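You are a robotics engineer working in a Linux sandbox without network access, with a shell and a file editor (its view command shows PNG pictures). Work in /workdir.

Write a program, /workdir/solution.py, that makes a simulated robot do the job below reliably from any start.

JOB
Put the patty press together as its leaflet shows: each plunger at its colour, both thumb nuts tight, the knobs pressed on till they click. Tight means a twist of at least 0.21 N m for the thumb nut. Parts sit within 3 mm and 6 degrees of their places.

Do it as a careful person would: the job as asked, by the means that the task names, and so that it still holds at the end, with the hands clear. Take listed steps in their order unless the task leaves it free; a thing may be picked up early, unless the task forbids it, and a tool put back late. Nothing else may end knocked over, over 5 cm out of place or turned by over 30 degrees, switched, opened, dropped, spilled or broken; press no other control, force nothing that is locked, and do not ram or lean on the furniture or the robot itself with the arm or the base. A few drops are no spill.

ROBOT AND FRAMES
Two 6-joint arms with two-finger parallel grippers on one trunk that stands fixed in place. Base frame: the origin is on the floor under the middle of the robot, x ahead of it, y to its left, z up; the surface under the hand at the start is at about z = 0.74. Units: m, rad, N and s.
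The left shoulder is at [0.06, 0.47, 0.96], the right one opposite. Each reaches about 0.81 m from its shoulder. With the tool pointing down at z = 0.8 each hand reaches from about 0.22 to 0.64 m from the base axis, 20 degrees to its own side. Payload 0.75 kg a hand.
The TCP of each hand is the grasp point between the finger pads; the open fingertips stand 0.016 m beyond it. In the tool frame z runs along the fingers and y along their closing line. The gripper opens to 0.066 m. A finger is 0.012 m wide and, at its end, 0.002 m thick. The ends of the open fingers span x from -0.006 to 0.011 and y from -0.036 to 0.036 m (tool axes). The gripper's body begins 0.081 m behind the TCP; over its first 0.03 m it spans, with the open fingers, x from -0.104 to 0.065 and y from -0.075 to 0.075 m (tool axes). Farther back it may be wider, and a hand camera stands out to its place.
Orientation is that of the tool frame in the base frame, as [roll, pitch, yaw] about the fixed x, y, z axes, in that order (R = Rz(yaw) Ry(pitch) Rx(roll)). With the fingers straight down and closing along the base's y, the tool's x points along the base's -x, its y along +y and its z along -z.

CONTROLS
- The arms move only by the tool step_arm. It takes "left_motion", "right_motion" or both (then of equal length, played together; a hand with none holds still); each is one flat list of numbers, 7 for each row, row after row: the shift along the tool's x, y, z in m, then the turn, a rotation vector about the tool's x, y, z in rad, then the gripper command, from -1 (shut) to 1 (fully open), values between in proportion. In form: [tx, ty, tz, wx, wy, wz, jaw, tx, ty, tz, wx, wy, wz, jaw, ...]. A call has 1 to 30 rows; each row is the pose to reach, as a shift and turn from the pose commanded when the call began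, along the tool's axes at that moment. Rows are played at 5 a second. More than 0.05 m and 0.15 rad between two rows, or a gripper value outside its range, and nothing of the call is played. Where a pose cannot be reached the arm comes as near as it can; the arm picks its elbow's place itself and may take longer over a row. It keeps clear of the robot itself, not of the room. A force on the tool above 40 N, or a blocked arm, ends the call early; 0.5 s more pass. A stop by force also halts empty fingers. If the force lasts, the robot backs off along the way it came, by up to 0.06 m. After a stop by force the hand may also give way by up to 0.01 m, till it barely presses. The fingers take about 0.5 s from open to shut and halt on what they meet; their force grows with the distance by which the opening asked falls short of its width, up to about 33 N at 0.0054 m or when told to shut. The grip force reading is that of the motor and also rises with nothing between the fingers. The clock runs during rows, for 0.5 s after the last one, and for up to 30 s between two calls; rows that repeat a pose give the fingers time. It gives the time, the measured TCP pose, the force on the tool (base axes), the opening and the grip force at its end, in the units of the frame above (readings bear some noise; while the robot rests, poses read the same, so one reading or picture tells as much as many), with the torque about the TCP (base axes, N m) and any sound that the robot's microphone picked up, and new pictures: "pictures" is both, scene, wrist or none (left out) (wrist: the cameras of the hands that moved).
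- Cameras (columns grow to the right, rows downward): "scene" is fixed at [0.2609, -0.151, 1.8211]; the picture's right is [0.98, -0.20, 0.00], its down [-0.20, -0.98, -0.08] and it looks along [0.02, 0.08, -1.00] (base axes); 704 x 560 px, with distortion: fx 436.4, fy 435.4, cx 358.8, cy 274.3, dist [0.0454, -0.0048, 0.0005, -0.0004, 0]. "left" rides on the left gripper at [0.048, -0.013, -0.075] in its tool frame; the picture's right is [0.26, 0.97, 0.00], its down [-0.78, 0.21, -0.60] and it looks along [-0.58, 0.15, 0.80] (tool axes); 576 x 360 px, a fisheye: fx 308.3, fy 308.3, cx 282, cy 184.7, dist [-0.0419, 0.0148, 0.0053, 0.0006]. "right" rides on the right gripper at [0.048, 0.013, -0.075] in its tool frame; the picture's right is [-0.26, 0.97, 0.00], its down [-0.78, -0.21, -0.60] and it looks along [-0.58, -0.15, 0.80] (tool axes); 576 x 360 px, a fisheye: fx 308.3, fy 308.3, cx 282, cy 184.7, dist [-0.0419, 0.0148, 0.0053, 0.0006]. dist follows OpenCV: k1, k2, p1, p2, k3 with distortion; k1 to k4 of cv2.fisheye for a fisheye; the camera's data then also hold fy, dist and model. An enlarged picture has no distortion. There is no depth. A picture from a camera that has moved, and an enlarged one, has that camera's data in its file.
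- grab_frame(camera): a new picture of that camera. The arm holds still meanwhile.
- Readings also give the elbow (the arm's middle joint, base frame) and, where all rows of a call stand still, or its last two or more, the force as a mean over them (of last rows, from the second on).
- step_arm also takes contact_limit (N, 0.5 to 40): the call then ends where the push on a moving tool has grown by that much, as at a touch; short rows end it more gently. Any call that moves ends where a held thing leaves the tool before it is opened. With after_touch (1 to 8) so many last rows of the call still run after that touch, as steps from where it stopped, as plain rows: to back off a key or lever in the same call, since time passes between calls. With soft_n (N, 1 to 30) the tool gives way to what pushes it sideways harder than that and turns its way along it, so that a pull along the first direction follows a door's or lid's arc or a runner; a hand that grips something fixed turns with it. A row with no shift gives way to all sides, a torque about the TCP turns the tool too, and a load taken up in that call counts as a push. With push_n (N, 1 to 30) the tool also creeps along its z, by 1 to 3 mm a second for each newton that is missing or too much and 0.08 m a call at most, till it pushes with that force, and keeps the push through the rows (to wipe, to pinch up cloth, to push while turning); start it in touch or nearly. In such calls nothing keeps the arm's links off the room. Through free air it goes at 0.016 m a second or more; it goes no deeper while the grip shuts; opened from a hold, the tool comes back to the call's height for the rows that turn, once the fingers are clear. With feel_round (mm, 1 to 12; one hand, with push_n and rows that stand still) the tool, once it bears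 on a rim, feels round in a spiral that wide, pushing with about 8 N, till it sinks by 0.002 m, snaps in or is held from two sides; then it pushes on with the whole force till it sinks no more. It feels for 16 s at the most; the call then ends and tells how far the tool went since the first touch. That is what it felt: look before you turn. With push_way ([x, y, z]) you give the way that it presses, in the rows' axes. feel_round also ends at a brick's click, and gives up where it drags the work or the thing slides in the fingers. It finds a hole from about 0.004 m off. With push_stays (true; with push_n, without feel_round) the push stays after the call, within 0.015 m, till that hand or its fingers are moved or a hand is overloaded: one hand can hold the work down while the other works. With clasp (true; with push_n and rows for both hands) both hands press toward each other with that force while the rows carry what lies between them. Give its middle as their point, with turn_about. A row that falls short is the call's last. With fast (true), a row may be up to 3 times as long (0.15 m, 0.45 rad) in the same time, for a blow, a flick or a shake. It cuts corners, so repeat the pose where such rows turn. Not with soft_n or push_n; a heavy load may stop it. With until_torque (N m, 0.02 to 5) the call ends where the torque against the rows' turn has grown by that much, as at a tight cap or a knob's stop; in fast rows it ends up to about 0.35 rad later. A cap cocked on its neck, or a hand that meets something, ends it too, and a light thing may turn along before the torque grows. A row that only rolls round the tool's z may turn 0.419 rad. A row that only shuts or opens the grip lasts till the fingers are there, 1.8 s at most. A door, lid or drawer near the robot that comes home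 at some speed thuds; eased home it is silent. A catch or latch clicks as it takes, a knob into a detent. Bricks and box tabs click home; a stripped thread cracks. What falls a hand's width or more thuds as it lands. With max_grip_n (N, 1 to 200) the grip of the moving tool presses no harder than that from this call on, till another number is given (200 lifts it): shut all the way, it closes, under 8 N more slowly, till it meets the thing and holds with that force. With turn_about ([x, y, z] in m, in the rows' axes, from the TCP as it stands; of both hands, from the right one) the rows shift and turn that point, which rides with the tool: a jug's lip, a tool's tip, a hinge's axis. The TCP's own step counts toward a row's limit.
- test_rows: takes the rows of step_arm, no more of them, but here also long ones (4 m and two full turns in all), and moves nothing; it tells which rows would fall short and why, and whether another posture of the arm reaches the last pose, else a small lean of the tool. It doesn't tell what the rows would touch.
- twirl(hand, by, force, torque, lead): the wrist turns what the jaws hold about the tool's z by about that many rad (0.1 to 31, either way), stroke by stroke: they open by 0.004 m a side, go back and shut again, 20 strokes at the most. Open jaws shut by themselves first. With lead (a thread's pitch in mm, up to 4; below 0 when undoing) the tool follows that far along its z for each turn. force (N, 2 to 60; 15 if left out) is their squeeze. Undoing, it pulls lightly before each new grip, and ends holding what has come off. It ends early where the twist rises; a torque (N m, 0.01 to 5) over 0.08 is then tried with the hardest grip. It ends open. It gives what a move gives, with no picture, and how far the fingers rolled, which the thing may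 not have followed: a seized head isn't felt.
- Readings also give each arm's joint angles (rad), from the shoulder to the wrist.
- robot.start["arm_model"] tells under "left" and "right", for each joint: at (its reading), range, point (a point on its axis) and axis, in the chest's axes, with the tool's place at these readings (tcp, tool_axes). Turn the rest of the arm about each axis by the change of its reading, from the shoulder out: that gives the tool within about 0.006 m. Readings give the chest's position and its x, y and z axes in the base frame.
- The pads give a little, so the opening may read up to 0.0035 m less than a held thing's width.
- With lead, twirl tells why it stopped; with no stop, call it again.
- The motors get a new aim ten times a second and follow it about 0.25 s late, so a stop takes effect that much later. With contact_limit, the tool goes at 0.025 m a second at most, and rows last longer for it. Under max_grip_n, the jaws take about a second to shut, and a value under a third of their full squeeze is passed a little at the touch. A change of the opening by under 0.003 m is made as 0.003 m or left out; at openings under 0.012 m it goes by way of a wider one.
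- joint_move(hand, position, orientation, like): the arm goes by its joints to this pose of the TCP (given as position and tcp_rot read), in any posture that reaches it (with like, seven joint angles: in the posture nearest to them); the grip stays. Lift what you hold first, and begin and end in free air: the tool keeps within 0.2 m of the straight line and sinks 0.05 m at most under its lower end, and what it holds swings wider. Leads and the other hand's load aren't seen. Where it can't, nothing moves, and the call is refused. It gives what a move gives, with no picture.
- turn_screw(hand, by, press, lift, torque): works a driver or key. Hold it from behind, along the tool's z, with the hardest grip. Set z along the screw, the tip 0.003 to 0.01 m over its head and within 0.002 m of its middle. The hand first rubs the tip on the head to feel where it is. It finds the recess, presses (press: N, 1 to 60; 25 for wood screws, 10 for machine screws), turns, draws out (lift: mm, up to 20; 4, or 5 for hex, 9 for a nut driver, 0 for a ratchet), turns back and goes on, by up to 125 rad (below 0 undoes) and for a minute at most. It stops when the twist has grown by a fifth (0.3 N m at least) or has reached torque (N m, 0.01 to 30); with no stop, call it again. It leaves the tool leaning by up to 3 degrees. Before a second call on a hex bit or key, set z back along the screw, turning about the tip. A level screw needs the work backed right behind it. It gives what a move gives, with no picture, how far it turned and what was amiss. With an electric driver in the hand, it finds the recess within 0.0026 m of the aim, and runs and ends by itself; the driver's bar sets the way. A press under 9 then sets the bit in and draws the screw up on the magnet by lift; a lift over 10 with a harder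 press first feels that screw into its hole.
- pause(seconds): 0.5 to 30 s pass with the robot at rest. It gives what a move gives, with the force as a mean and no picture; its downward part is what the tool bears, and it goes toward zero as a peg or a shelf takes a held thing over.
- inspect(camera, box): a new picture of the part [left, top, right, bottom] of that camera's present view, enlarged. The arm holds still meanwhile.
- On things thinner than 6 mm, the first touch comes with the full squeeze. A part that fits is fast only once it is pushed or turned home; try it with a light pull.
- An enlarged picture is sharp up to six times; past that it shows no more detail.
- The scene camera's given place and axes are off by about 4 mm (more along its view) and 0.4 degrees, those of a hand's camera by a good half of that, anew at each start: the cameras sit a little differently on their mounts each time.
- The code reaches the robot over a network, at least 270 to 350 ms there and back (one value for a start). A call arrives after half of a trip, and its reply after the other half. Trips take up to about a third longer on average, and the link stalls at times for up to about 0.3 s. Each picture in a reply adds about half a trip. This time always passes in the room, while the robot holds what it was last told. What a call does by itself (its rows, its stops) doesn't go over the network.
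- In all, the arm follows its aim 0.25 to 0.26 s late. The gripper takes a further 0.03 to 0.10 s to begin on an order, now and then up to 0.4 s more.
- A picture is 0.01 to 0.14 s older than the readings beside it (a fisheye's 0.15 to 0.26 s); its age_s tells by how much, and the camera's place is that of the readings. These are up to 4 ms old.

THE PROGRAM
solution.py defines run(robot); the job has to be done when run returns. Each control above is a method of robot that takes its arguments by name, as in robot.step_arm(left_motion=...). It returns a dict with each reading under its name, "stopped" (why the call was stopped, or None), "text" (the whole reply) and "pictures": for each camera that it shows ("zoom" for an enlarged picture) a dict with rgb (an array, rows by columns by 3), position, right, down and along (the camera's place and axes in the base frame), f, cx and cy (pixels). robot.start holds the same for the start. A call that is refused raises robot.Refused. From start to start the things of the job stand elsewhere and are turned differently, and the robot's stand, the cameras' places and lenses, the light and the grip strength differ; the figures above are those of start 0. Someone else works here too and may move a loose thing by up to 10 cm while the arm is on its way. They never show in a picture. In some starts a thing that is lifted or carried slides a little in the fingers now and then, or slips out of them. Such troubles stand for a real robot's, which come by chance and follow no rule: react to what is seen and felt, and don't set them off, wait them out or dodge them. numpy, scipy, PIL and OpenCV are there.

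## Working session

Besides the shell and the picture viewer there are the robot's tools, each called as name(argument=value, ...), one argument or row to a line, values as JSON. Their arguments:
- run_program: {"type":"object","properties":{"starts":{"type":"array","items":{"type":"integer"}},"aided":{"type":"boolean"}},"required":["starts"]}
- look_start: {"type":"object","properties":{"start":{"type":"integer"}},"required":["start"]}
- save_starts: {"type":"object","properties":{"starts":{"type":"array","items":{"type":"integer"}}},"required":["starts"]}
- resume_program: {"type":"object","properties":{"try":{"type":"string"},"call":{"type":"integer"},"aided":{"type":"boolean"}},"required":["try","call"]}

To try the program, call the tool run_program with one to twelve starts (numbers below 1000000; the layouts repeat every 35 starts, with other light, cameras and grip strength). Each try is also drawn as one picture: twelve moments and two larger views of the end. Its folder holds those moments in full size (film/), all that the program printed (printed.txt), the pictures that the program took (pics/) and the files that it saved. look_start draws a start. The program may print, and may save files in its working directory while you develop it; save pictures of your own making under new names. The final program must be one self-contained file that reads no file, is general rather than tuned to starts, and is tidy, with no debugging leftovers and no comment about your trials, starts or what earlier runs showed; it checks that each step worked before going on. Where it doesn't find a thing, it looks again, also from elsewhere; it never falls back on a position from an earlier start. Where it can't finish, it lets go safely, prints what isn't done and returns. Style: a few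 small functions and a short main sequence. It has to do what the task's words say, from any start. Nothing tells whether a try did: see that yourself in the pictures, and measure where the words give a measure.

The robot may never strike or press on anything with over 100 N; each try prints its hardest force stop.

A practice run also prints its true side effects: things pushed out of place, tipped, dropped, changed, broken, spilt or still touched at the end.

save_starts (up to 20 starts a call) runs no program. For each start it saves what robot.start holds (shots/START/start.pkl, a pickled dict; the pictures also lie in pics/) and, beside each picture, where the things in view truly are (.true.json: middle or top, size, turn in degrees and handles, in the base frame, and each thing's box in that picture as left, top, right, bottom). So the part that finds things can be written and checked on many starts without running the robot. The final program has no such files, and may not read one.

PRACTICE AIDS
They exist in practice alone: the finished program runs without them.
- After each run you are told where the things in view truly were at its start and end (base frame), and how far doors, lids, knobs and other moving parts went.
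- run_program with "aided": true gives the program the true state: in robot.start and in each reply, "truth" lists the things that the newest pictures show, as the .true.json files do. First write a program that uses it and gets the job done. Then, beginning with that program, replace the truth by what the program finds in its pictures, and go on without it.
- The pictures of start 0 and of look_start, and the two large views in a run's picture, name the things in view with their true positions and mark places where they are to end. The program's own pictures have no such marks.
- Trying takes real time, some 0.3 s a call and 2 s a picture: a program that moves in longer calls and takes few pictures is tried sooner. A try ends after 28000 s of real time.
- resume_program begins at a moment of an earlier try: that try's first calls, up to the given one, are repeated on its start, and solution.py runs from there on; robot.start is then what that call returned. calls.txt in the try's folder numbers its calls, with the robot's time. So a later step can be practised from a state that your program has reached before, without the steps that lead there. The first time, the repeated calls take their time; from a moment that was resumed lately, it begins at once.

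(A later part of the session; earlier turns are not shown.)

```bash
cd /workdir; cat src/f_plan.py src/g_sight.py
```

```text
# ---------------------------------------------------------------- planning grasps and routes

# kind: its width across the grip, the opening to come and go with, the grip's height over its foot,
# and other heights that may serve once it has fallen (mm)
GRIPS = {'disc': (47, 62, 10.5, 4.5), 'ring': (56, 66, 29, 13), 'plunger': (12, 30, 50, 32, 72), 'spacer': (23, 37, 41, 14, 28),
         'bar': (32, 41, 10), 'nut': (30, 42, 11, 5), 'knob': (36, 50, 19, 15.5)}
GRIPS = {kind: MM * np.array(sizes) for kind, sizes in GRIPS.items()}
LEANS, HEADINGS = np.arange(-176, 181, 4) * DEG, np.arange(36) * 10 * DEG
HOVER = 22 * MM
# points along the front edge of the robot's own stand
STAND = np.array(list(product((0.13, 0.155, 0.18), np.arange(-0.8, 0.8, 0.01), (0.8, 0.83))))
Hold = namedtuple('Hold', 'cost arm tool end jaws', defaults=(np.inf, None, None, None, None))


def way_out(part, frame, tool):
    """How far the tool has to back off along its axis from a part at this frame to be clear over it or beside it."""
    along, height = -tool[:3, 2] @ frame[:3, 2], carry(inv(frame) @ tool, PINCH)[2]
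    beyond, along = part.height - height if along > 0 else height, np.clip(abs(along), 0.1, 0.999)
    return min((beyond + 9 * MM) / along, (GRIPS[part.kind][0] / 2 + 14 * MM) / np.sqrt(1 - along ** 2))


def cloud_of(things):
    return np.concatenate([carry(thing.frame, solid.skin) for thing in things for solid in thing.solids])


def clearance(pieces, cloud):
    """How near some moving pieces come to the cloud's points beside them, or the hand to the table, which the fingertips may skim."""
    nearest = 0.04
    for piece in pieces:
        corners = piece.corners
        low, high = corners.min(0), corners.max(0)
        near = cloud[cloud[:, 2] > low[2] - (piece.kind != 'finger') * 0.04]
        for way in (0, 1):
            near = near[(near[:, way] > low[way] - 0.04) & (near[:, way] < high[way] + 0.04)]
        near = carry(inv(piece.frame), near)
        nearest = min(nearest, *(solid.distance(near) for solid in piece.solids))
        nearest = min(nearest, {'hand': low[2] - TABLE, 'finger': 8 * (low[2] - TABLE)}.get(piece.kind, nearest))
    return nearest


def grasp_pose(point, heading, lean):
    """The tool pinching a point with its closing line square to the z axis; a positive lean has the camera behind the fingers."""
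    axes = turn(UP * heading) @ turn((0, -lean, 0)) @ np.diag([-1.0, 1.0, -1.0])
    return pose(point - axes @ PINCH, axes)


class Stances:
    """The ways for an arm to hold a part with its foot at a frame, and up to rise over it, worked out lean by lean.

    Leans count from the part's own axis. Poses like the shunned ones, in which something went wrong, cost more.
    """

    def __init__(self, arm, part, frame, cloud, rise=15 * MM):
        self.arm, self.part, self.frame, self.rise, self.known = arm, part, frame, rise, {}
        self.cloud = np.r_[cloud, carry(frame, part.solids[0].skin)] if part.kind == 'plunger' else cloud
        self.jaws, self.along = Jaws(*GRIPS[part.kind][:2]), 0
        self.heights = GRIPS[part.kind][2:3 if part.upright else None]
        lying = part.at(frame).lying
        ahead = (UP if lying else frame[:3, 3] - arm.shoulder) @ frame[:3, :3]
        steepness = 0.75 if frame is part.frame else 0.99
        self.headings = np.arctan2(ahead[1], ahead[0]) - HEADINGS[abs(np.cos(HEADINGS)) >= lying * steepness]
        if part.kind == 'bar':
            side = np.sign(frame[1, 1] * arm.shoulder[1])
            self.along, self.headings = side * POSTS[0] * MM, [-side * np.pi / 2]

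    def price(self, height, lean):
        """What a lean costs: it should be slight, and leave the part's foot in the camera's view."""
        slant, foot = abs(abs(lean) - tilt_of(self.frame)), abs(height * np.sin(lean) - 3 * MM)
        return (slant / (35 * DEG)) ** 2 + 0.15 * (lean < 0) + 1.5 * ramp(foot, 0.022, 0.04) if slant < 66 * DEG else np.inf

    def cost(self, tool):
        """How awkward it is to come and go with open fingers, and to grip and lift the part in this pose."""
        arm, (width, opening), room = self.arm, self.jaws, np.inf
        raised, out = shifted(tool, self.rise * UP), backed(tool, way_out(self.part, self.frame, tool) + 4 * MM)
        if not all(arm.reaches(stop, 0.02) for stop in (tool, raised, out)):
            return np.inf
        for stop, apart in ((tool, opening), (tool, width), (raised, width), (arm.drawn_in(backed(out, HOVER)), opening)):
            room = min(room, clearance(arm.body(stop, apart), self.cloud) / MM)
            if room < 0:
                return np.inf
        joints = np.array([arm.joints_for(stop) for stop in (raised, out)])
        tight = np.maximum(0, 0.25 - np.minimum(joints - LOWEST, HIGHEST - joints).min(0)) @ (0, 0, 7, 2, 2, 3)
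        shunned = sum(norm(gap(tool, other) * np.repeat((50, 4), 3)) < 1 for other in arm.shunned)
        return 3 * max(0, 1 - room / 16) ** 2 + 4 * max(0, 3.5 - room) + tight + shunned + 4 * tool[2, 1] ** 2

    def costs(self, tools):
        return [self.cost(tool) for tool in tools]

    def at(self, height, lean):
        if (height, lean) not in self.known:
            tools = [self.frame @ grasp_pose((0, self.along, height), heading, lean) for heading in self.headings]
            self.known[height, lean] = [(cost, self.arm.joints_for(tool)[5], tool)
                                        for cost, tool in zip(self.costs(tools), tools) if cost < np.inf]
        return self.known[height, lean]


class Endwise(Stances):
    """Stances that hold a lying spacer by its ends: where it is, or else anyhow turned over a spot."""

    def __init__(self, arm, part, cloud, spot=None):
        here = part.frame @ pose(part.height / 2 * UP, turn((0, -np.pi / 2, 0)))
        super().__init__(arm, part, here if spot is None else pose(spot + GRIPS[part.kind][0] / 2 * UP), cloud)
        self.jaws, self.heights = Jaws(part.height, WIDEST), [0]
        self.headings = (-np.pi / 2, np.pi / 2) if spot is None else self.headings


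def screwed(tool, frame, angle):
    """The pose turned clockwise about the upright through a frame."""
    return twist(np.r_[0, 0, 0, -angle * UP], frame[:3, 3]) @ tool


def best_stroke(costs):
    """The cost and the angle of the handiest turn from the first of some poses that follow each other clockwise."""
    return min(zip(np.maximum.accumulate(costs)[5:14] + 5 / HEADINGS[5:14], HEADINGS[5:14]))


class Strokes(Stances):
    """Stances from which the part can also be turned clockwise, the farther the better."""

    def costs(self, tools):
        costs = super().costs(tools)
        return [best_stroke(np.roll(costs, -index))[0] for index in range(len(tools))]


def best_hold(start, end):
    """The best way for one arm to take a part from one stance to another."""
    best = Hold()
    for price, way in sorted((start.price(*way) + end.price(*way), way) for way in product(start.heights, LEANS)):
        if price < best.cost and start.at(*way):
            for (cost, roll, tool), (end_cost, end_roll, end_tool) in product(start.at(*way), end.at(*way)):
                total = price + cost + end_cost + abs(roll - end_roll) * (0.1 + abs(np.sin(way[1])))
                if total < best.cost:
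                    best = Hold(total, start.arm, tool, end_tool, start.jaws)
    return best


def route(arm, end, cloud):
    """Rows of joint angles to a pose: up, across and down, no higher than needed to keep clear."""
    def room(joints):
        tool = arm.tool_at(joints)
        load = [arm.held.at(shifted(tool @ arm.grip, -drop * UP)) for drop in drops]
        lowest = [piece.corners[:, 2].min() - TABLE for piece in load] + [tool[2, 3] - 0.017 - TABLE]
        pieces = arm.body(tool, max(arm.width, arm.opening))
        return min(*lowest, clearance(pieces + load, cloud), clearance(pieces[:2], cloud + 0.02 * UP))
    options, drops = [], {0, max(0, arm.slack - HOVER)} if arm.held else ()
    for height in np.arange(min(arm.tool[2, 3], end[2, 3]), TABLE + 0.36, 0.02):
        stops = [arm.joints_for(arm.drawn_in(shifted(tool, max(0, height - tool[2, 3]) * UP))) for tool in (arm.tool, end)]
        least = min(room(joints) for joints in np.linspace(*stops, 4 + int(norm(stops[1] - stops[0]) / 0.04)))
        options.append((least, stops))
        if least > 0.02:
            break
    least, stops = max(options, key=lambda option: option[0])
    log('route', least * 1e3, len(options))  # dev
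    return joint_path(arm, [arm.joints, *stops, arm.joints_for(end)])
# ---------------------------------------------------------------- what a hand's camera tells

DRIFT = np.diag(np.square([0.002, 0.002, 0.002, 0.005, 0.005, 0.005] + [0.002] * 3))
SLIDE = np.array([2.5 * MM, 0.7 * MM, 2.5 * MM, 0.7 * DEG, 3 * DEG, 0.7 * DEG])
REACHES = ((3, 2, 2), (6, 4, 3, 2), (13, 8, 5, 3, 2))
TURNED = grid(0, 0, 0, *[(8 * DEG, 1.33 * DEG)] * 3)


class Sight:
    """A hand camera's picture, tied to the arm's belief of where its tool is."""

    def __init__(self, arm, picture):
        self.arm, self.picture, self.located = arm, View(picture, arm.wood), False
        self.mount, arm.wood = inv(arm.reading) @ self.picture.frame, self.picture.wood

    @property
    def view(self):
        shift = np.median([np.zeros(3), *self.arm.lens_shifts, *self.arm.lens_shifts], axis=0)
        self.picture.frame = self.arm.tool @ shifted(self.mount, shift)
        return self.picture

    def hiders(self):
        arm = self.arm
        if arm.held:
            arm.held.frame = arm.tool @ arm.grip
        return arm.fingers(arm.tool, arm.width)

    def find_mount(self):
        """Learns from the fingertips how far the camera sits off its nominal place."""
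        tool, fingers = self.arm.tool, self.hiders()
        tips = [Part('tip', 'black', finger.frame) for finger in fingers]
        fit = Fit([self.view], tips, [], tool[:3, 3], [2 * MM] * 3 + [0] * 3, (12, 8, 5, 3, 2))
        if fit.support.min() > 0.5:
            self.arm.lens_shifts.append((inv(fit.motion @ tool) @ self.view.frame - self.mount)[:3, 3])
        log('mount', fit.support, (inv(fit.motion @ tool) @ self.view.frame - self.mount)[:3, 3] * 1e3)  # dev

    def find_grip(self):
        """Measures how the held part sits in the fingers, through which it may have slid down; tells if it was seen."""
        def trial(drop, reaches):
            guess = part.at(shifted(part.frame, -drop * UP))
            fit = Fit([self.view], [guess], fingers + [guess], carry(arm.tool, PINCH), spread, reaches)
            score = fit.support @ fit.seen / (fit.seen.sum() + 30) - 0.01 * fit.amounts @ fit.amounts - 0.04 * (drop > 0)
            return score, fit, fit.motion @ guess.frame
        arm, part = self.arm, self.arm.held
        spread = np.kron(np.eye(2), arm.tool[:3, :3]) * SLIDE
        before = arm.grip
        for drops in (np.arange(0, arm.slack + 4 * MM, 4 * MM), [0]):
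            fingers = self.hiders()
            _, fit, frame = max((trial(*way) for way in product(drops, REACHES)), key=lambda entry: entry[0])
            arm.grip = inv(arm.tool) @ frame
        log('grip', str(part), fit.quality, fit.seen, gap(arm.tool @ before, arm.tool @ arm.grip) * ([1e3] * 3 + [1 / DEG] * 3))  # dev
        if fit.quality < 0.4:
            arm.grip = before
        return fit.quality >= 0.4

    def correct(self, motion):
        """Shares a motion of the map in the picture out among the arm's errors; gives their gain."""
        arm, seen = self.arm, inv(motion) @ self.arm.tool
        for _ in range(2):
            slopes = self.slopes()
            gain = arm.doubt @ slopes.T @ inv(slopes @ arm.doubt @ slopes.T)
            arm.error = arm.error + gain @ gap(arm.tool, seen)
        return gain

    def slopes(self):
        return np.c_[jacobian(self.arm.shoulder, self.arm.joints + self.arm.error[:6]), np.eye(6)[:, :3]]

    def locate(self, things, wide=False):
        """Corrects the arm's error so that the map lies on the picture; tells if it does."""
        arm, marks = self.arm, [thing for thing in things if thing is not self.arm.held]
        before, tool = arm.error, arm.tool
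        moved = 1.0 if arm.seen_at is None else min(1.0, 0.05 + norm(arm.joints - arm.seen_at))
        arm.doubt = arm.doubt + moved * DRIFT
        if wide:
            self.correct(best_guess(self.view, marks, self.hiders() + things, self.view.eye, TURNED))
        for reaches in ((14, 8, 5), (4, 2, 2)):
            prior = self.slopes() @ arm.doubt @ self.slopes().T
            fit = Fit([self.view], marks, self.hiders() + things, arm.tool[:3, 3], np.linalg.cholesky(prior), reaches)
            gain = self.correct(fit.motion)
        log('locate', arm.side, fit.quality, fit.seen.sum(), gap(tool, arm.tool) * ([1e3] * 3 + [1 / DEG] * 3), np.sqrt(np.diag(fit.doubt)) * ([1e3] * 3 + [1 / DEG] * 3))  # dev
        self.located = fit.quality >= 0.35
        if self.located:
            kept = np.eye(9) - gain @ self.slopes()
            arm.doubt, arm.seen_at = kept @ arm.doubt @ kept.T + gain @ fit.doubt @ gain.T, arm.joints
        else:
            arm.error = before
        return self.located

    def refit(self, part, things):
        """Moves a part's place on the map to where the picture shows it; tells how well its border, or else its top, was seen."""
        before = part.frame
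        fit = settle([self.view], part, self.hiders() + things, (10, 6, 3, 2))
        log('refit', str(part), fit.quality, gap(before, part.frame) * ([1e3] * 3 + [1 / DEG] * 3), fit.seen.sum())  # dev
        if fit.quality < 0.4:
            part.frame = before
        if fit.seen.sum() >= FEW:
            return fit.quality
        top = self.view.project(carry(before, [[part.height * UP]]))
        return (self.view.sample(top, self.view.likeness(part.tone)) * self.view.covers(top)).item()
```

```bash
cd /workdir; cat src/h_bench.py
```

```text
# ---------------------------------------------------------------- the bench: the map and both arms

# where a hand looks round from: its reach, its swing from the way to the base, its lean and its spin
OUTLOOKS = [(0.4, 0, 0.17, 0), (0.5, 0, 0.35, 0.6), (0.52, 0, 0.1, -0.6), (0.5, 0.4, 0.1, 0), (0.3, 0.6, 0, 0), (0.3, -0.2, 0, 0)]
# where to try beside a seat: along the camera's line of sight, in which it judges worst, and across it
PECKS = MM * np.array([(0, 0), (0, 0), (-1.5, 0), (1.5, 0), (0, 1.4), (0, -1.4), (-3, 0), (3, 0),
                       (-1.6, 2), (1.6, -2), (-1.6, -2), (1.6, 2)])
OVER_ALL = TABLE + 0.155


def centred(frame, guide):
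    """The frame, shifted level till it stands over the middle of another part's top."""
    return shifted(frame, (carry(guide.frame, guide.height * UP) - frame[:3, 3]) * (1, 1, 0))


def steps_down(rim):
    """The heights by which a part goes home from a rim, in short steps at first."""
    return [aim for aim in np.r_[rim - 3 * MM, np.arange(rim - 7 * MM, 0, -12 * MM)] if aim > 1.5 * MM] + [-1.5 * MM]


class Bench(Body):
    def __init__(self, robot):
        super().__init__(robot)
        self.base, self.parts, self.bare = None, [], []
        self.foreign = Foreign(np.zeros(Plan.xy.shape[:2], bool))

    @property
    def things(self):
        return list(filter(None, [self.base, *self.parts]))

    @property
    def complete(self):
        return len(self.things) == ALL_THINGS

    @property
    def loose(self):
        return [part for part in self.parts if not part.fitted]

    def cloud(self, *without):
        return np.r_[cloud_of([thing for thing in self.things if thing not in without]), self.foreign.cloud, STAND]

    def rest_pose(self, arm):
        place = np.array([0.28, np.sign(arm.shoulder[1]) * 0.6, 1.04])
        return grasp_pose(place, np.arctan2(*(place - arm.shoulder)[1::-1]), 0)

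    def travel(self, arm, end, look=False):
        """Takes a hand over everything to a pose."""
        return self.glide([arm], [route(arm, end, self.cloud(arm.held))], look)

    def resting(self, arm):
        return not self.things or norm(gap(arm.tool, self.rest_pose(arm))[:3]) < 0.05

    def park(self, but=()):
        """Takes the hands out of the way; a joint move there puts a stopped arm's command right again."""
        for arm in self.arms:
            if arm not in but and not self.resting(arm):
                self.travel(arm, self.rest_pose(arm))
            if arm not in but and arm.jolted:
                self.joint_move(arm, self.rest_pose(arm))

    def overview(self):
        """Enlarged pictures of the whole working area from above."""
        self.park()
        whole = View(self.robot.grab_frame(camera='scene')['pictures']['scene'])
        xs, ys = (np.linspace(low, high, count) for low, high, count in zip(*AREA, (3, 5)))
        views = []
        for x, y in product(zip(xs - 0.01, xs[1:] + 0.01), zip(ys - 0.01, ys[1:] + 0.01)):
            pixels = np.clip(whole.project(np.array(list(product(x, y, (TABLE, TABLE + 0.05))))), 0, whole.size)
            box = np.r_[pixels.min(0), pixels.max(0)].astype(int)
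            if (box[2:] - box[:2]).min() > 30:
                views.append(View(self.robot.inspect(camera='scene', box=box.tolist())['pictures']['zoom'], whole.wood))
        return Plan(views)

    def take_in(self, plan, hiders=()):
        self.base = self.base or find_base(plan)
        self.parts += find_parts(plan, [*self.things, *hiders], self.foreign)

    def survey(self):
        """Maps the base, the loose parts, the bare table and other people's things; the hands seek what is lacking."""
        plan = self.overview()
        self.parts = [part for part in self.parts if part.fitted or part.upright and settle(plan.views, part, self.things).quality > 0.5]
        log('survey kept', len(self.parts))  # dev
        self.take_in(plan)
        self.bare = plan.xy[::12, ::12][band_mean(plan.likeness('wood', 0), 0, 45)[::12, ::12] > 0.85]
        log('survey', len(self.parts), self.base and self.base.place, [(str(p), tilt_of(p.frame) / DEG, p.place * 1e3) for p in self.loose if tilt_of(p.frame) > .1 or p.place[2] > TABLE + .005])  # dev
        note('map', self.things)  # dev
        for arm, outlook in product(self.arms, OUTLOOKS):
            if self.things and not self.complete and (sight := self.look_round(arm, *outlook)).located:
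                self.take_in(Plan([sight.view]), sight.hiders())
                log('search', len(self.parts), self.base and self.base.place)  # dev
        if self.base is None:
            raise Missed('the base is not in sight')
        if self.complete or not self.foreign.cells.any():
            self.foreign = Foreign(foreign_cells(plan, self.things))

    def look(self, arm, reply):
        """Takes in a hand's picture: how it holds its part, and where it truly is."""
        sight = Sight(arm, reply['pictures'][arm.side])
        if arm.held is None:
            sight.find_mount()
        elif not arm.holding:
            raise Missed(f'the {arm.held} is not in the hand')
        else:
            arm.grip_seen = sight.find_grip()
        if not sight.locate(self.things, wide=arm.seen_at is None):
            sight.locate(self.things, wide=True)
        note('sight', sight, self.things)  # dev
        return sight

    def look_round(self, arm, reach, swing, lean, spin):
        middle = self.base.place if self.base else np.mean([part.place for part in self.parts], 0)
        heading = np.arctan2(*(middle - arm.shoulder)[1::-1]) + swing * np.sign(arm.shoulder[1])
        place = np.r_[arm.shoulder[:2] + reach * turn(UP * heading)[:2, 0], TABLE + 0.19]
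        self.park(but=[arm])
        return self.look(arm, self.travel(arm, grasp_pose(place, heading + spin, lean), look=True))

    def find_feet(self):
        """Lets each arm learn its errors from a few looks at the base."""
        for arm in self.arms:
            for outlook in OUTLOOKS[:3] if arm.seen_at is None else ():
                self.look_round(arm, *outlook)

    def approach(self, part, team):
        """Finds a part again with each hand's camera and brings the open fingers round it."""
        def tools(clear=None):
            ends = [part.frame @ inv(grip) for grip in grips]
            return ends if clear is None else [arm.drawn_in(backed(end, way_out(part, part.frame, end) + clear))
                                               for arm, end in zip(arms, ends)]

        def find(arm, reply):
            belief = arm.error, arm.doubt
            if self.look(arm, reply).refit(part, self.things) < 0.4:
                arm.error, arm.doubt = belief
                raise Missed(f'the {part} is not where it was')
        arms, grips = [hold.arm for hold in team], [inv(hold.tool) @ part.frame for hold in team]
        self.park(but=arms)
        for index, (arm, hold) in enumerate(zip(arms, team)):
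            arm.jaws, arm.opening, arm.aim = hold.jaws, hold.jaws.opening, tools()[index]
            find(arm, self.travel(arm, tools(4 * MM + HOVER)[index], look=True))
        reply = self.move(arms, tools(4 * MM), look=True)
        for arm in arms:
            find(arm, reply)
        self.align(arms, tools(3 * MM), 1.2 * MM)
        self.play(arms, line_paths(arms, tools(), 4 * MM))
        log('descent', [gap(arm.tool, end)[:3] * 1e3 for arm, end in zip(arms, tools())])  # dev
        if any(norm(gap(arm.tool, end)[:3]) > 8 * MM for arm, end in zip(arms, tools())):
            raise Missed(f'the fingers met something beside the {part}')
        self.align(arms, tools(), 1.2 * MM)

    def pinch(self, arms, part):
        self.set_jaws(arms, 0.0)
        log('closed', [arm.width * 1e3 for arm in arms])  # dev
        if not all(arm.holding for arm in arms):
            raise Missed(f'the fingers missed the {part}')

    def grasp(self, arms, part):
        self.pinch(arms, part)
        part.origin = part.frame
        for arm in arms:
            arm.held, arm.grip = part, inv(arm.tool) @ part.frame

    def over(self, arms, goal, height):
        """The poses of the tools that hold the part this high over its goal."""
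        return [arm.drawn_in(shifted(goal @ inv(arm.grip), height * UP)) for arm in arms]

    def height_over(self, arms, goal):
        return max((arm.tool @ arm.grip - goal)[2, 3] for arm in arms)

    def bring(self, arms, goal, height):
        """Takes the held part to a height over its goal, minding that it may slide down on the way; gives the last reply."""
        self.move(arms, [shifted(arm.tool, 20 * MM * UP) for arm in arms])
        if len(arms) == 1:
            extra = max(0, arms[0].slack - HOVER)
            reply = self.travel(arms[0], self.over(arms, goal, height + extra)[0], look=True)
            if not extra:
                return reply
            self.look(arms[0], reply)
        else:
            self.move(arms, [shifted(arm.tool, (OVER_ALL - (arm.tool @ arm.grip)[2, 3]) * UP) for arm in arms])
            self.move(arms, self.over(arms, goal, OVER_ALL - goal[2, 3]))
        return self.move(arms, self.over(arms, goal, height), look=True)

    def lower(self, arms, goal, aims):
        """Lowers the held part through some heights over its goal till it stays behind; gives the height that is left."""
        for aim in aims:
            self.play(arms, line_paths(arms, self.over(arms, goal, aim), 3 * MM))
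            left = self.height_over(arms, goal)
            log('lower', aim * 1e3, [gap(goal, arm.tool @ arm.grip)[:3] * 1e3 for arm in arms])  # dev
            if left - aim > 4 * MM:
                break
        return left

    def wiggle(self, arms, goal):
        """Leads the held part round in small circles while pressing it lightly down; gives the height that is left."""
        height, angles = self.height_over(arms, goal), np.arange(23) * 36 * DEG
        radii = np.interp(angles, np.array([0, 2, 10, 13, 20, 22]) * 36 * DEG, np.array([0, 1.2, 1.5, 2.5, 2.5, 0]) * MM)
        rows = [self.over(arms, shifted(goal, radius * turn(UP * angle)[:, 0]), height) for radius, angle in zip(radii, angles)]
        self.play(arms, [[arm.joints_for(row[index]) for row in rows] for index, arm in enumerate(arms)], [-4 * UP] * len(rows))
        log('wiggle', height * 1e3, [gap(goal, arm.tool @ arm.grip)[:3] * 1e3 for arm in arms])  # dev
        return self.height_over(arms, goal)

    def insert(self, arms, goal, entry, guided, guide=None):
        """Lowers the held part onto its goal, trying beside it where it stays higher than guided; gives its frame."""
        left, reply = entry, self.bring(arms, goal, entry + HOVER)
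        for along, across in PECKS:
            sights = [self.look(arm, reply) for arm in arms]
            if not any(arm.grip_seen for arm in arms):
                raise Missed(f'the {arms[0].held} has shifted in the fingers')
            if guide:
                sights[0].refit(guide, self.things)
                goal = centred(goal, guide)
            reply = self.move(arms, self.over(arms, goal, left + 7 * MM), look=True)
            for arm, end in zip(arms, self.over(arms, goal, 0)):
                self.look(arm, reply)
                arm.aim = end
            closing = arms[0].tool[:3, 1]
            aim = shifted(goal, along * np.cross(UP, closing) + across * closing)
            self.align(arms, self.over(arms, aim, left + 4 * MM))
            note('aligned', self)  # dev
            left = self.lower(arms, aim, steps_down(left))
            if left >= guided:
                left = self.lower(arms, aim, steps_down(self.wiggle(arms, aim)))
            if left < guided:
                return shifted(aim, left * UP)
            reply = self.move(arms, [shifted(arm.tool, 12 * MM * UP) for arm in arms], look=True)
        raise Missed(f'the {arms[0].held} does not go on')

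    def set_down(self, arms, goal):
        """Takes the held part to a place on the table, and feels for the table from as high as the part may hang."""
        reply = self.bring(arms, goal, HOVER)
        for arm in arms:
            self.look(arm, reply)
        height = max(6 * MM + arm.slack * (not arm.grip_seen) for arm in arms)
        self.align(arms, self.over(arms, goal, height), 1.2 * MM)
        self.lower(arms, goal, np.arange(height - 4 * MM, -9 * MM, -3 * MM))
        return goal

    def let_go(self, arms, part):
        """Opens the fingers and backs them off the part; gives the last reply."""
        self.set_jaws(arms, arms[0].jaws.opening)
        for arm in arms:
            arm.held, arm.load = None, 0.0
        return self.move(arms, [backed(arm.tool, way_out(part, part.frame, arm.tool) + 14 * MM) for arm in arms], look=True)

    def clear_hands(self):
        """Puts back what the hands still hold and lifts them off the work; they shun their last aims from now on."""
        arms = [arm for arm in self.arms if arm.held and arm.holding]
        if arms:
            with suppress(Missed):
                arms[0].held.frame = self.set_down(arms, arms[0].held.origin)
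        for arm in self.arms:
            if not self.resting(arm):
                arm.shunned += [arm.aim] * (arm.aim is not None)
                arm.held, arm.load, arm.aim = None, 0.0, None
                self.set_jaws([arm], min(WIDEST, max(arm.width + 10 * MM, arm.opening)))
                self.move([arm], [backed(arm.tool, 40 * MM)])
```

```bash
cd /workdir; cat src/i_job.py; cat dev/rec.py; cat dev/resume.sh
```

```text
# ---------------------------------------------------------------- the job

# kind: the heights (mm over the table) of its foot when it is home, meets its first guide and is safely guided
SEATS = {'disc': (14, 22, 17.5), 'ring': (14, 29, 22), 'plunger': (29, 56, 46), 'spacer': (14, 97, 70), 'bar': (69, 133, 75),
         'nut': (81, 97, 92), 'knob': (123, 133, 129)}
PLACES = {'spacer': POSTS, 'bar': (0,), 'nut': POSTS}
GUIDES = {'ring': 'disc', 'plunger': 'ring', 'knob': 'plunger'}
PITCH, TIGHT, CLICK, AWKWARD = 1.25 * MM, 0.25, 'snap', 10
Leg = namedtuple('Leg', 'cost part team seated')
NO_LEG = Leg(np.inf, None, [], False)


def fitted_at(bench, kind, frame):
    return next((part for part in bench.parts
                 if part.fitted and part.kind == kind and norm(gap(part.frame, frame)[:2]) < 0.02), None)


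def seat_of(bench, kind, y):
    """Where a part's foot belongs."""
    seat = bench.base.frame @ pose((0, y * MM, SEATS[kind][0] * MM))
    guide = fitted_at(bench, GUIDES.get(kind), seat)
    return centred(seat, guide) if guide else seat


def free_spots(bench, part, *arms):
    """Places on bare table to set a part down at, the handiest for these arms first."""
    def distance(spot):
        return max(norm(spot - arm.shoulder[:2]) for arm in arms)
    cloud, spots = bench.cloud(part)[:, :2], []
    for spot in sorted(bench.bare, key=lambda spot: abs(distance(spot) - 0.4) + 0.5 * norm(spot - bench.base.place[:2])):
        if norm(cloud - spot, axis=1).min() > 0.05 and all(norm(spot - other) > 0.05 for other in spots):
            spots.append(spot)
    return [np.r_[spot, TABLE] for spot in spots if distance(spot) < 0.72][:20]


def cheapest(legs):
    return min(legs, key=lambda leg: leg.cost, default=NO_LEG)


def seating_leg(bench, part, seat, cloud):
    """The next leg of an upright part's way: straight to its seat, or else to a spot from where that is easier."""
    home, entry, _ = np.array(SEATS[part.kind]) * MM
    starts = {arm: Stances(arm, part, part.frame, cloud) for arm in bench.arms}
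    ends = {arm: (Strokes if part.kind == 'nut' else Stances)(arm, part, seat, cloud, entry - home + 8 * MM) for arm in bench.arms}
    holds = [best_hold(starts[arm], ends[arm]) for arm in bench.arms]
    if part.kind == 'bar':
        return Leg(max(hold.cost for hold in holds), part, holds, True)
    legs = [Leg(hold.cost, part, [hold], True) for hold in holds]
    for first, second in product(bench.arms, repeat=2):
        toll = 2 + 4 * part.moves
        if best_hold(starts[first], starts[first]).cost / 2 + best_hold(ends[second], ends[second]).cost / 2 + toll < cheapest(legs).cost - 1:
            for spot in free_spots(bench, part, first, second):
                hold = best_hold(starts[first], Stances(first, part, pose(spot), cloud))
                if hold.cost + toll < cheapest(legs).cost:
                    onward = best_hold(Stances(second, part, pose(spot), cloud), ends[second])
                    legs.append(Leg(hold.cost + toll + onward.cost, part, [hold], False))
    return cheapest(legs)


def righting_leg(bench, part, cloud):
    """The next leg of a fallen part's way, a quarter turn at a time, to standing upright on a free spot."""
    legs = []
    for arm in bench.arms:
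        start = Stances(arm, part, part.frame, cloud)
        for spot in free_spots(bench, part, arm)[:6] if best_hold(start, start).arm else ():
            rests = [(0, Stances(arm, part, part.resting(tilt, 0, spot).frame, cloud)) for tilt in {0, 180 * (part.kind in TUBES)}]
            for tilt in RESTS[part.kind]:
                trials = [part.resting(tilt, yaw, spot) for yaw in HEADINGS[::3 if tilt < 180 else 36]]
                stances = [Stances(arm, part, trial.frame, cloud) for trial in trials if clearance([trial], cloud) > 10 * MM]
                rests += [(min(best_hold(stance, rest).cost + cost + 4 for cost, rest in rests), stance) for stance in stances]
            holds = [(cost, best_hold(start, rest)) for cost, rest in rests if cost < cheapest(legs).cost]
            legs += [Leg(hold.cost + cost, part, [hold], False) for cost, hold in holds]
    return cheapest(legs)


def endwise_leg(bench, part, cloud):
    """A leg that takes a lying spacer to a free spot, for a better hold there."""
    holds = [best_hold(Endwise(arm, part, cloud), Endwise(arm, part, cloud, spot))
             for arm in bench.arms for spot in free_spots(bench, part, arm)[:3]]
    return cheapest(Leg(hold.cost + 15, part, [hold], False) for hold in holds)


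def best_leg(bench, part, seat, cloud):
    if part.upright:
        return seating_leg(bench, part, seat, cloud)
    return cheapest([righting_leg(bench, part, cloud), endwise_leg(bench, part, cloud) if part.kind == 'spacer' else NO_LEG])


def aside_leg(bench, part):
    """A leg that takes a part to a free spot within easy reach."""
    legs, cloud = [], bench.cloud(part)
    for arm in bench.arms:
        start = Stances(arm, part, part.frame, cloud)
        spots = [spot for spot in free_spots(bench, part, arm) if norm(spot - part.place) > 0.08]
        for spot in spots if best_hold(start, start).arm else ():
            hold = best_hold(start, Stances(arm, part, pose(spot), cloud))
            legs.append(Leg(hold.cost, part, [hold], False))
    return cheapest(legs)


def clearing_leg(bench, part, seat):
    """A leg that takes a neighbour, which bars the way to a part, somewhere else."""
    legs = []
    for other in sorted(bench.loose, key=lambda other: norm(other.place - part.place))[1:5]:
        if other.kind != 'bar' and other.moves < 2 and norm(other.place - part.place) < 0.2:
            leg = aside_leg(bench, other)
            legs.append(leg._replace(cost=leg.cost + 3 + best_leg(bench, part, seat, bench.cloud(part, other)).cost))
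    return cheapest(legs)


def pairings(bench, kind):
    """The empty seats of a kind with the loose parts that suit them; fallen parts come first, then the hardest."""
    seats = {y: seat_of(bench, kind, y) for y in PLACES.get(kind, PEGS)}
    seats = {y: seat for y, seat in seats.items() if not fitted_at(bench, kind, seat)}

    def strain(part, y):
        if part.tone in COLOURS and part.tone != bench.base.labels[PEGS.index(y)]:
            return np.inf
        return min(max(norm(spot - arm.shoulder) for spot in (part.place, seats[y][:3, 3])) for arm in bench.arms) ** 6
    options = [list(zip(parts, seats)) for parts in permutations([part for part in bench.loose if part.kind == kind], len(seats))]
    options = [pairs for pairs in options if sum(strain(*pair) for pair in pairs) < np.inf]
    if not options:
        raise Missed(f'a {kind} is missing')
    pairs = min(options, key=lambda pairs: sum(strain(*pair) for pair in pairs))
    return [(part, seats[y]) for part, y in sorted(pairs, key=lambda pair: -strain(*pair) - tilt_of(pair[0].frame) - 50 * pair[0].place[2])]


def cut_off(bench, kind):
    """The loose parts that would be much harder to pick up after a step of the leaflet than before it."""
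    def effort(part, cloud):
        return min(best_hold(*[Stances(arm, part, part.frame, cloud)] * 2).cost for arm in bench.arms)
    before = bench.cloud(*bench.loose)
    after = np.r_[before, cloud_of([Part(kind, None, seat_of(bench, kind, y)) for y in PLACES.get(kind, PEGS)])]
    near = [part for part in bench.loose if part.kind not in (kind, 'bar') and not part.moves and overlap(part, bench.base, 0.14)]
    return [part for part in near if effort(part, after) > max(AWKWARD, effort(part, before) + 3)]


def options(bench, kind, pairs):
    """Legs that would serve a step, the most wanted first."""
    yield from (aside_leg(bench, part) for part in cut_off(bench, kind))
    yield from (best_leg(bench, part, seat, bench.cloud(part)) for part, seat in pairs)
    yield from (clearing_leg(bench, part, seat) for part, seat in pairs)


def next_leg(bench, kind):
    """What to carry next in a step of the leaflet, and how; None once all its seats are filled."""
    pairs, legs = pairings(bench, kind), []
    if not pairs:
        return None
    for leg in options(bench, kind, pairs):
        legs.append(leg)
        if leg.cost < AWKWARD + 15 * (not leg.seated):
            break
    leg = cheapest(legs)
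    if leg.cost == np.inf:
        raise Missed(f'no way was found to bring a {kind} to its place')
    log('plan', str(leg.part), leg.cost, [(hold.arm.side, 180 - tilt_of(hold.tool) / DEG, 180 - tilt_of(hold.end) / DEG, hold.arm.joints_for(hold.tool)[[2, 5]], hold.arm.joints_for(hold.end)[[2, 5]]) for hold in leg.team], 'relay' * (not leg.seated))  # dev
    return leg


def carry_out(bench, leg):
    """Takes a part along one leg of its way, and checks that it ends there."""
    part, arms = leg.part, [hold.arm for hold in leg.team]
    goal = leg.team[0].end @ inv(leg.team[0].tool) @ part.frame
    guide, (home, entry, guided) = fitted_at(bench, GUIDES.get(part.kind), goal), np.array(SEATS[part.kind]) * MM
    bench.approach(part, leg.team)
    bench.grasp(arms, part)
    bench.heard, part.moves = '', part.moves + 1
    try:
        reached = bench.insert(arms, goal, entry - home, guided - home, guide) if leg.seated else bench.set_down(arms, goal)
    finally:
        part.frame = goal
    note('state', bench)  # dev
    part.frame, part.fitted = reached if part.kind == 'nut' else shifted(reached, (goal - reached)[2, 3] * UP), leg.seated
    part.fast = CLICK in bench.heard
    reply = bench.let_go(arms, part)
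    quality = max([bench.look(arm, reply).refit(part, bench.things) for arm in arms])
    log('placed', str(part), gap(goal, reached)[:3] * 1e3, quality, truth_of(part.kind, goal))  # dev
    if quality < 0.3:
        part.fitted = part.fast
        raise Missed(f'the {part} is not where it was put')


def stance_at(bench, part, kind, frame, rise):
    """The best hand and pose to work on a part at a frame."""
    cloud = bench.cloud(part)
    stances = [kind(arm, part, frame, cloud, rise) for arm in bench.arms]
    hold, stance = min(((best_hold(stance, stance), stance) for stance in stances), key=lambda pair: pair[0].cost)
    if hold.arm is None:
        raise Missed(f'the {part} is out of reach')
    return hold, stance


def stroke(bench, arm, nut, start, span):
    """Grips the nut at a pose and turns it by span at most; gives the angle, and whether its twist ended the turn."""
    bench.pinch([arm], nut)
    try:
        bench.play([arm], line_paths([arm], [screwed(start, nut.frame, span)], 10 * MM, 0.12), until_torque=TIGHT)
        angle, tight = span, False
    except Twisted:
        angle, tight = -gap(start, arm.tool)[5], True
    log('stroke', angle / DEG, tight, arm.torque, arm.width * 1e3, gap(screwed(start, nut.frame, angle), arm.tool)[:3] * 1e3, truth_of('nut', nut.frame))  # dev
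    bench.set_jaws([arm], arm.jaws.opening)
    return angle, tight


def tighten(bench, nut):
    """Runs a nut down its post till its twist stops the hand. It is fast once a fresh grip is soon stopped too."""
    seat = pose([*nut.place[:2], TABLE + SEATS['nut'][0] * MM], nut.frame[:3, :3])
    hold, strokes = stance_at(bench, nut, Strokes, seat, 9 * MM)
    arm, grip = hold.arm, inv(hold.tool) @ seat
    span = best_stroke([strokes.cost(screwed(hold.tool, seat, angle)) for angle in HEADINGS[:14]])[1]
    log('tighten', arm.side, -np.arcsin(hold.tool[2, 0]) / DEG, span / DEG, hold.cost)  # dev
    bench.approach(nut, [hold._replace(tool=nut.frame @ inv(grip))])
    turned, tight = 0.0, False
    while not tight and turned < 8 * 2 * np.pi:
        if turned:
            bench.play([arm], line_paths([arm], [nut.frame @ inv(grip)], 10 * MM, 0.12))
            bench.align([arm], [nut.frame @ inv(grip)], 1.2 * MM)
        angle, tight = stroke(bench, arm, nut, nut.frame @ inv(grip), span)
        turned += angle
        nut.frame = shifted(nut.frame, -min((nut.frame - seat)[2, 3], angle * PITCH / (2 * np.pi)) * UP)
    bench.let_go([arm], nut)
    bench.park()
    nut.fast = not tight or (turned < 45 * DEG and (nut.frame - seat)[2, 3] < 3 * MM)
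    if not tight:
        print('A nut was run down, but did not feel tight.')


def press_on(bench, knob):
    """Grips a knob that rests on its plunger and presses it down, ever harder till it clicks."""
    hold, _ = stance_at(bench, knob, Stances, knob.frame, 5 * MM)
    arm = hold.arm
    bench.approach(knob, [hold])
    bench.pinch([arm], knob)
    bench.heard, still = '', [arm.joints] * 2
    try:
        for force in range(4, 37, 4):
            if CLICK not in bench.heard:
                bench.play([arm], [still], [-force * UP] * 2)
                log('press', force, gap(arm.tool_at(still[0]), arm.tool)[:3] * 1e3, arm.width * 1e3, truth_of('knob', knob.frame))  # dev
    finally:
        knob.fast = CLICK in bench.heard
    bench.play([arm], [still])
    bench.let_go([arm], knob)
    if not knob.fast:
        raise Missed(f'the {knob} did not click')


def go_on(bench, kind):
    """Does the next thing in a step of the leaflet; tells whether there was one."""
    fasten = {'nut': tighten, 'knob': press_on}.get(kind)
    slack = [part for part in bench.parts if fasten and part.kind == kind and part.fitted and not part.fast]
    note('state', bench)  # dev
    if slack:
        fasten(bench, slack[0])
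    elif leg := next_leg(bench, kind):
        carry_out(bench, leg)
        if not leg.seated:
            bench.survey()
    return bool(slack or leg)


def fit_all(bench, kind):
    """Does one step of the leaflet, and starts it afresh from what is then seen whenever something goes amiss."""
    for attempt in range(7):
        try:
            if attempt:
                bench.clear_hands()
            bench.survey()
            bench.find_feet()
            if not all(go_on(bench, kind) for _ in range(16)):
                return
        except (Missed, ValueError) as trouble:
            print(f'Looking again: {trouble}.')
            log('MISSED', trouble, '' if isinstance(trouble, Missed) else __import__('traceback').format_exc())  # dev
            note('state', bench)  # dev
            if sum('missing' in l or 'no way' in l for l in open('log.txt').readlines()[-90:]) > 1: raise Failed('dev: missing twice')  # dev
    raise Failed(f'not every {kind} could be fitted')


def run(robot):
    robot = Rec(robot)  # dev
    bench, steps = Bench(robot), list(SEATS)
    try:
        while steps:
            fit_all(bench, steps[0])
            steps.pop(0)
        print('The patty press is put together.')
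    except Failed as trouble:
        print(f'Stopped, as {trouble}. Not done: {", ".join(steps)}.')
        with suppress(Missed):
            bench.clear_hands()
    with suppress(Missed):
        bench.park()
# ---- dev recorder ----
import pickle as _pk
import numpy as np
DEBUG = False
_REC = []
class Rec:
    def __init__(s, robot):
        s._r=robot; s.Refused=robot.Refused; s.start=robot.start; s._f=open('log.pkl','wb'); s.n=0; _REC[:]=[s]; s.last=robot.start
        s._dump('start',{},robot.start)
    def _dump(s,name,kw,r):
        _pk.dump((s.n,name,kw,r),s._f); s._f.flush(); s.n+=1
    def note(s,name,**kw):
        _pk.dump((s.n-1,'note:'+name,kw,None),s._f); s._f.flush()
    def __getattr__(s,name):
        def call(**kw):
            try: r=getattr(s._r,name)(**kw)
            except s.Refused as e:
                print('REFUSED',name,e); raise
            s._dump(name,kw,r); s.last=r; s.truth=r.get("truth") or getattr(s,"truth",[]); return r
        return call
def _fmt(x):
    if isinstance(x,str): return x
    if isinstance(x,(int,np.integer)): return str(x)
    if isinstance(x,(float,np.floating)): return f'{x:.2f}'
    if isinstance(x,(list,tuple,np.ndarray)): return '['+' '.join(_fmt(y) for y in x)+']'
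    return str(x)
def log(*a): print(_REC[0].n-1 if _REC else '',*[_fmt(x) for x in a],flush=True,file=open('log.txt','a'))
def _things(ts): return [(t.kind,t.tone,t.frame.copy(),t.labels,t.fitted) for t in ts]
def note(name,*a):
    if not _REC: return
    if name=='map': _REC[0].note(name,things=_things(a[0]))
    elif name=='sight':
        s,ts=a; arm=s.arm; f=s.hiders()
        _REC[0].note(name,side=arm.side,cam=s.view.frame.copy(),tool=arm.tool,things=_things(ts),fingers=_things(f),held=ts.index(arm.held) if arm.held else None,wood=s.picture.wood,error=arm.error.copy(),doubt=arm.doubt.copy(),grip=arm.grip,lens=list(arm.lens_shifts))
    elif name in('state','aligned'): _REC[0].note(name,state=_state(a[0]))
    else: _REC[0].note(name,args=a)
def _state(b):
    ts=b.things
    if b.base is None: return None
    return dict(things=_things(ts),more=[dict(fast=t.fast,moves=t.moves,origin=t.origin) for t in ts],bare=b.bare,foreign=np.packbits(b.foreign.cells),arms=[{**a.__dict__,'held':ts.index(a.held) if a.held else None,'jaws':a.jaws and tuple(a.jaws)} for a in b.arms])
def restore(robot,st):
    b=Bench.__new__(Bench); b.robot=robot; b.heard=''; ts=[]
    for k,t,f,l,fit in st['things']: p=Part(k,t,f,l); p.fitted=fit; ts.append(p)
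    for p,m in zip(ts,st.get('more',[])): p.__dict__.update(m)
    b.base,b.parts,b.bare=ts[0],ts[1:],st['bare']; b.arms=[]
    sh=Plan.xy.shape[:2]; b.foreign=Foreign(np.unpackbits(st["foreign"])[:sh[0]*sh[1]].reshape(sh)>0)
    for d in st['arms']:
        a=Arm.__new__(Arm); a.__dict__.update(d); a.held=None if d['held'] is None else ts[d['held']]; b.arms.append(a); a.jaws=d.get('jaws') and Jaws(*d['jaws']); [a.__dict__.setdefault(*x) for x in (("jaws",None),("jolted",False),("grip_seen",False),("aim",None),("shunned",[]))]
    return b
def truth_of(kind,frame):
    T=[t for t in getattr(_REC[0],'truth',[]) if (kind in t['name'] and ('knob' in t['name'])==(kind=='knob'))]
    if not T: return ''
    t=min(T,key=lambda t:norm(np.array(t['centre'])-frame[:3,3]))
    return f"true {t['centre']} tilt {t['tilt']} yaw {t['yaw']}"
#!/bin/bash
# resume.sh RUN CALL extra.py : dev build with the state noted at that call embedded
cd /workdir/dev
python - "$1" "$2" > /tmp/state.py <<'PY'
import sys,pickle,base64
from ld import load
S=[kw['state'] for n,name,kw,r in load(sys.argv[1]) if name in('note:state','note:aligned') and n==int(sys.argv[2])]
print("import base64\nSTATE=_pk.loads(base64.b64decode(%r))"%base64.b64encode(pickle.dumps(S[-1])))
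PY
cd ..; dev/build.sh dev "/tmp/state.py $3"
```

```bash
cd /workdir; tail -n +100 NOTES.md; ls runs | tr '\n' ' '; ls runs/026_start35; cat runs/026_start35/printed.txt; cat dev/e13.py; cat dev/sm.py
```

```text
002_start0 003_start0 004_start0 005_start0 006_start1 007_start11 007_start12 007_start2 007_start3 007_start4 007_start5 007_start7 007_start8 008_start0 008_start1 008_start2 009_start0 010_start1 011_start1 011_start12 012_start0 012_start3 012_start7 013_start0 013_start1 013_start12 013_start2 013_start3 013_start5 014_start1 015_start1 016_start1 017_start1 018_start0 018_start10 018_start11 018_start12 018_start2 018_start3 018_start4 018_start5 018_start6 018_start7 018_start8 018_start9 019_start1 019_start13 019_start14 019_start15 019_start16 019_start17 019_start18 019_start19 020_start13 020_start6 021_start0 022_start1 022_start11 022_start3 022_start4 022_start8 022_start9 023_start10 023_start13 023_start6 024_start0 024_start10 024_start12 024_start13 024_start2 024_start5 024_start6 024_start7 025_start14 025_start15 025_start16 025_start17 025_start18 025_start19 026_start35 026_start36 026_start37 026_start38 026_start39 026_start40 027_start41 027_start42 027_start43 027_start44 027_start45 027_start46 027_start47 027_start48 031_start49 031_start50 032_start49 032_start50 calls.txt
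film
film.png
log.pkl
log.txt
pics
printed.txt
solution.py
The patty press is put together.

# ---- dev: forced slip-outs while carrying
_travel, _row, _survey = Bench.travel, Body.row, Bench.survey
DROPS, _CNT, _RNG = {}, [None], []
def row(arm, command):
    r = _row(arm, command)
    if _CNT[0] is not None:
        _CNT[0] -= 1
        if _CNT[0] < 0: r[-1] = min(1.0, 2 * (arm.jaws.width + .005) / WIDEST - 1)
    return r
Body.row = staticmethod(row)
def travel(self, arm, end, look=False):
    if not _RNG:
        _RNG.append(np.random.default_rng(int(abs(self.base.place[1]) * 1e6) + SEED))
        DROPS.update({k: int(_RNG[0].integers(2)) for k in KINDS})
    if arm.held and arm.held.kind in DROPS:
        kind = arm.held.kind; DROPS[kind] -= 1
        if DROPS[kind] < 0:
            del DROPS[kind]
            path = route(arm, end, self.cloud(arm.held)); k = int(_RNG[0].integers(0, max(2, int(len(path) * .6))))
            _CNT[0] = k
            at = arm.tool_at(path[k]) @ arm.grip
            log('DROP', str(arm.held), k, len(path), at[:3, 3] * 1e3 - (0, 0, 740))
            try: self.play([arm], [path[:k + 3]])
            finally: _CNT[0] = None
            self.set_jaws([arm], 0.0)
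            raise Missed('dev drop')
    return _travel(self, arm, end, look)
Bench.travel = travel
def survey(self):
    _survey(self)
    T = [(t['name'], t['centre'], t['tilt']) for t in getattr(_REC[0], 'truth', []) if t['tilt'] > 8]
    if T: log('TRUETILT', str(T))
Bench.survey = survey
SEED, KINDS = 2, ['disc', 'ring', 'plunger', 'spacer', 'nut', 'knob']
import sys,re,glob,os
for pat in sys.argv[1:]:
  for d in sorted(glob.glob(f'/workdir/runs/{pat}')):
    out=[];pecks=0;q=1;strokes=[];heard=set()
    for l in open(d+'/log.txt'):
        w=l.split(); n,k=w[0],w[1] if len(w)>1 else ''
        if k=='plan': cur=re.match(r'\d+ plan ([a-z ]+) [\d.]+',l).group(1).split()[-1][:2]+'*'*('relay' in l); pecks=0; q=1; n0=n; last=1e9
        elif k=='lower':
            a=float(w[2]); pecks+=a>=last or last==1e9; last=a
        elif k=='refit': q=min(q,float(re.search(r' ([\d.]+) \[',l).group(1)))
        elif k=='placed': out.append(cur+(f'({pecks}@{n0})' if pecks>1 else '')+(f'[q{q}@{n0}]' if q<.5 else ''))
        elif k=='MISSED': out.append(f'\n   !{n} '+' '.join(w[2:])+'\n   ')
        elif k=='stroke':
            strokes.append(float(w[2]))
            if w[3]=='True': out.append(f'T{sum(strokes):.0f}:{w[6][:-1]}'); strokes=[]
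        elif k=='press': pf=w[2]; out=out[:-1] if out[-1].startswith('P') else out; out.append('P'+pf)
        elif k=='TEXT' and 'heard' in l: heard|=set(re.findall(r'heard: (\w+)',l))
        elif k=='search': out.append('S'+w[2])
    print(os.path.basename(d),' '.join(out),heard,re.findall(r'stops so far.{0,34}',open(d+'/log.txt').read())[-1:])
```

```bash
cd /workdir; cat runs/02[246]_*/printed.txt | sort | uniq -c | sort -rn; grep -n -A12 -i "no way" runs/027_start45/log.txt | head -60
```

```text
     20 The patty press is put together.
      5 Looking again: the ring is not where it was.
      2 Looking again: the yellow knob is not where it was.
      2 Looking again: the nut is not where it was.
      2 Looking again: the fingers met something beside the green knob.
      1 Looking again: the green plunger does not go on.
      1 Looking again: the fingers met something beside the disc.
      1 Looking again: the disc is not where it was.
      1 Looking again: the bar is not where it was.
      1 Looking again: the bar does not go on.
      1 Looking again: stopped in row 6 (right hand): the held thing left the tool; the commanded pose is now the measured one.
      1 Looking again: stopped in row 6 (left hand): the held thing left the tool; the commanded pose is now the measured one.
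      1 Looking again: stopped in row 5 (left hand): the held thing left the tool; the commanded pose is now the measured one.
497:494 MISSED no way was found to bring a spacer to its place
498-496 route 25.95 1
499-507 survey kept 16
500-507 survey 17 [0.46 -0.03 0.74] [[spacer 89.92 [629.03 -144.33 751.45]]]
501-507 TRUETILT [('spacer tube', [0.619, -0.121, 0.751], 90), ('white plug', [0.451, -0.594, 0.747], 90)]
502:507 MISSED no way was found to bring a spacer to its place
```

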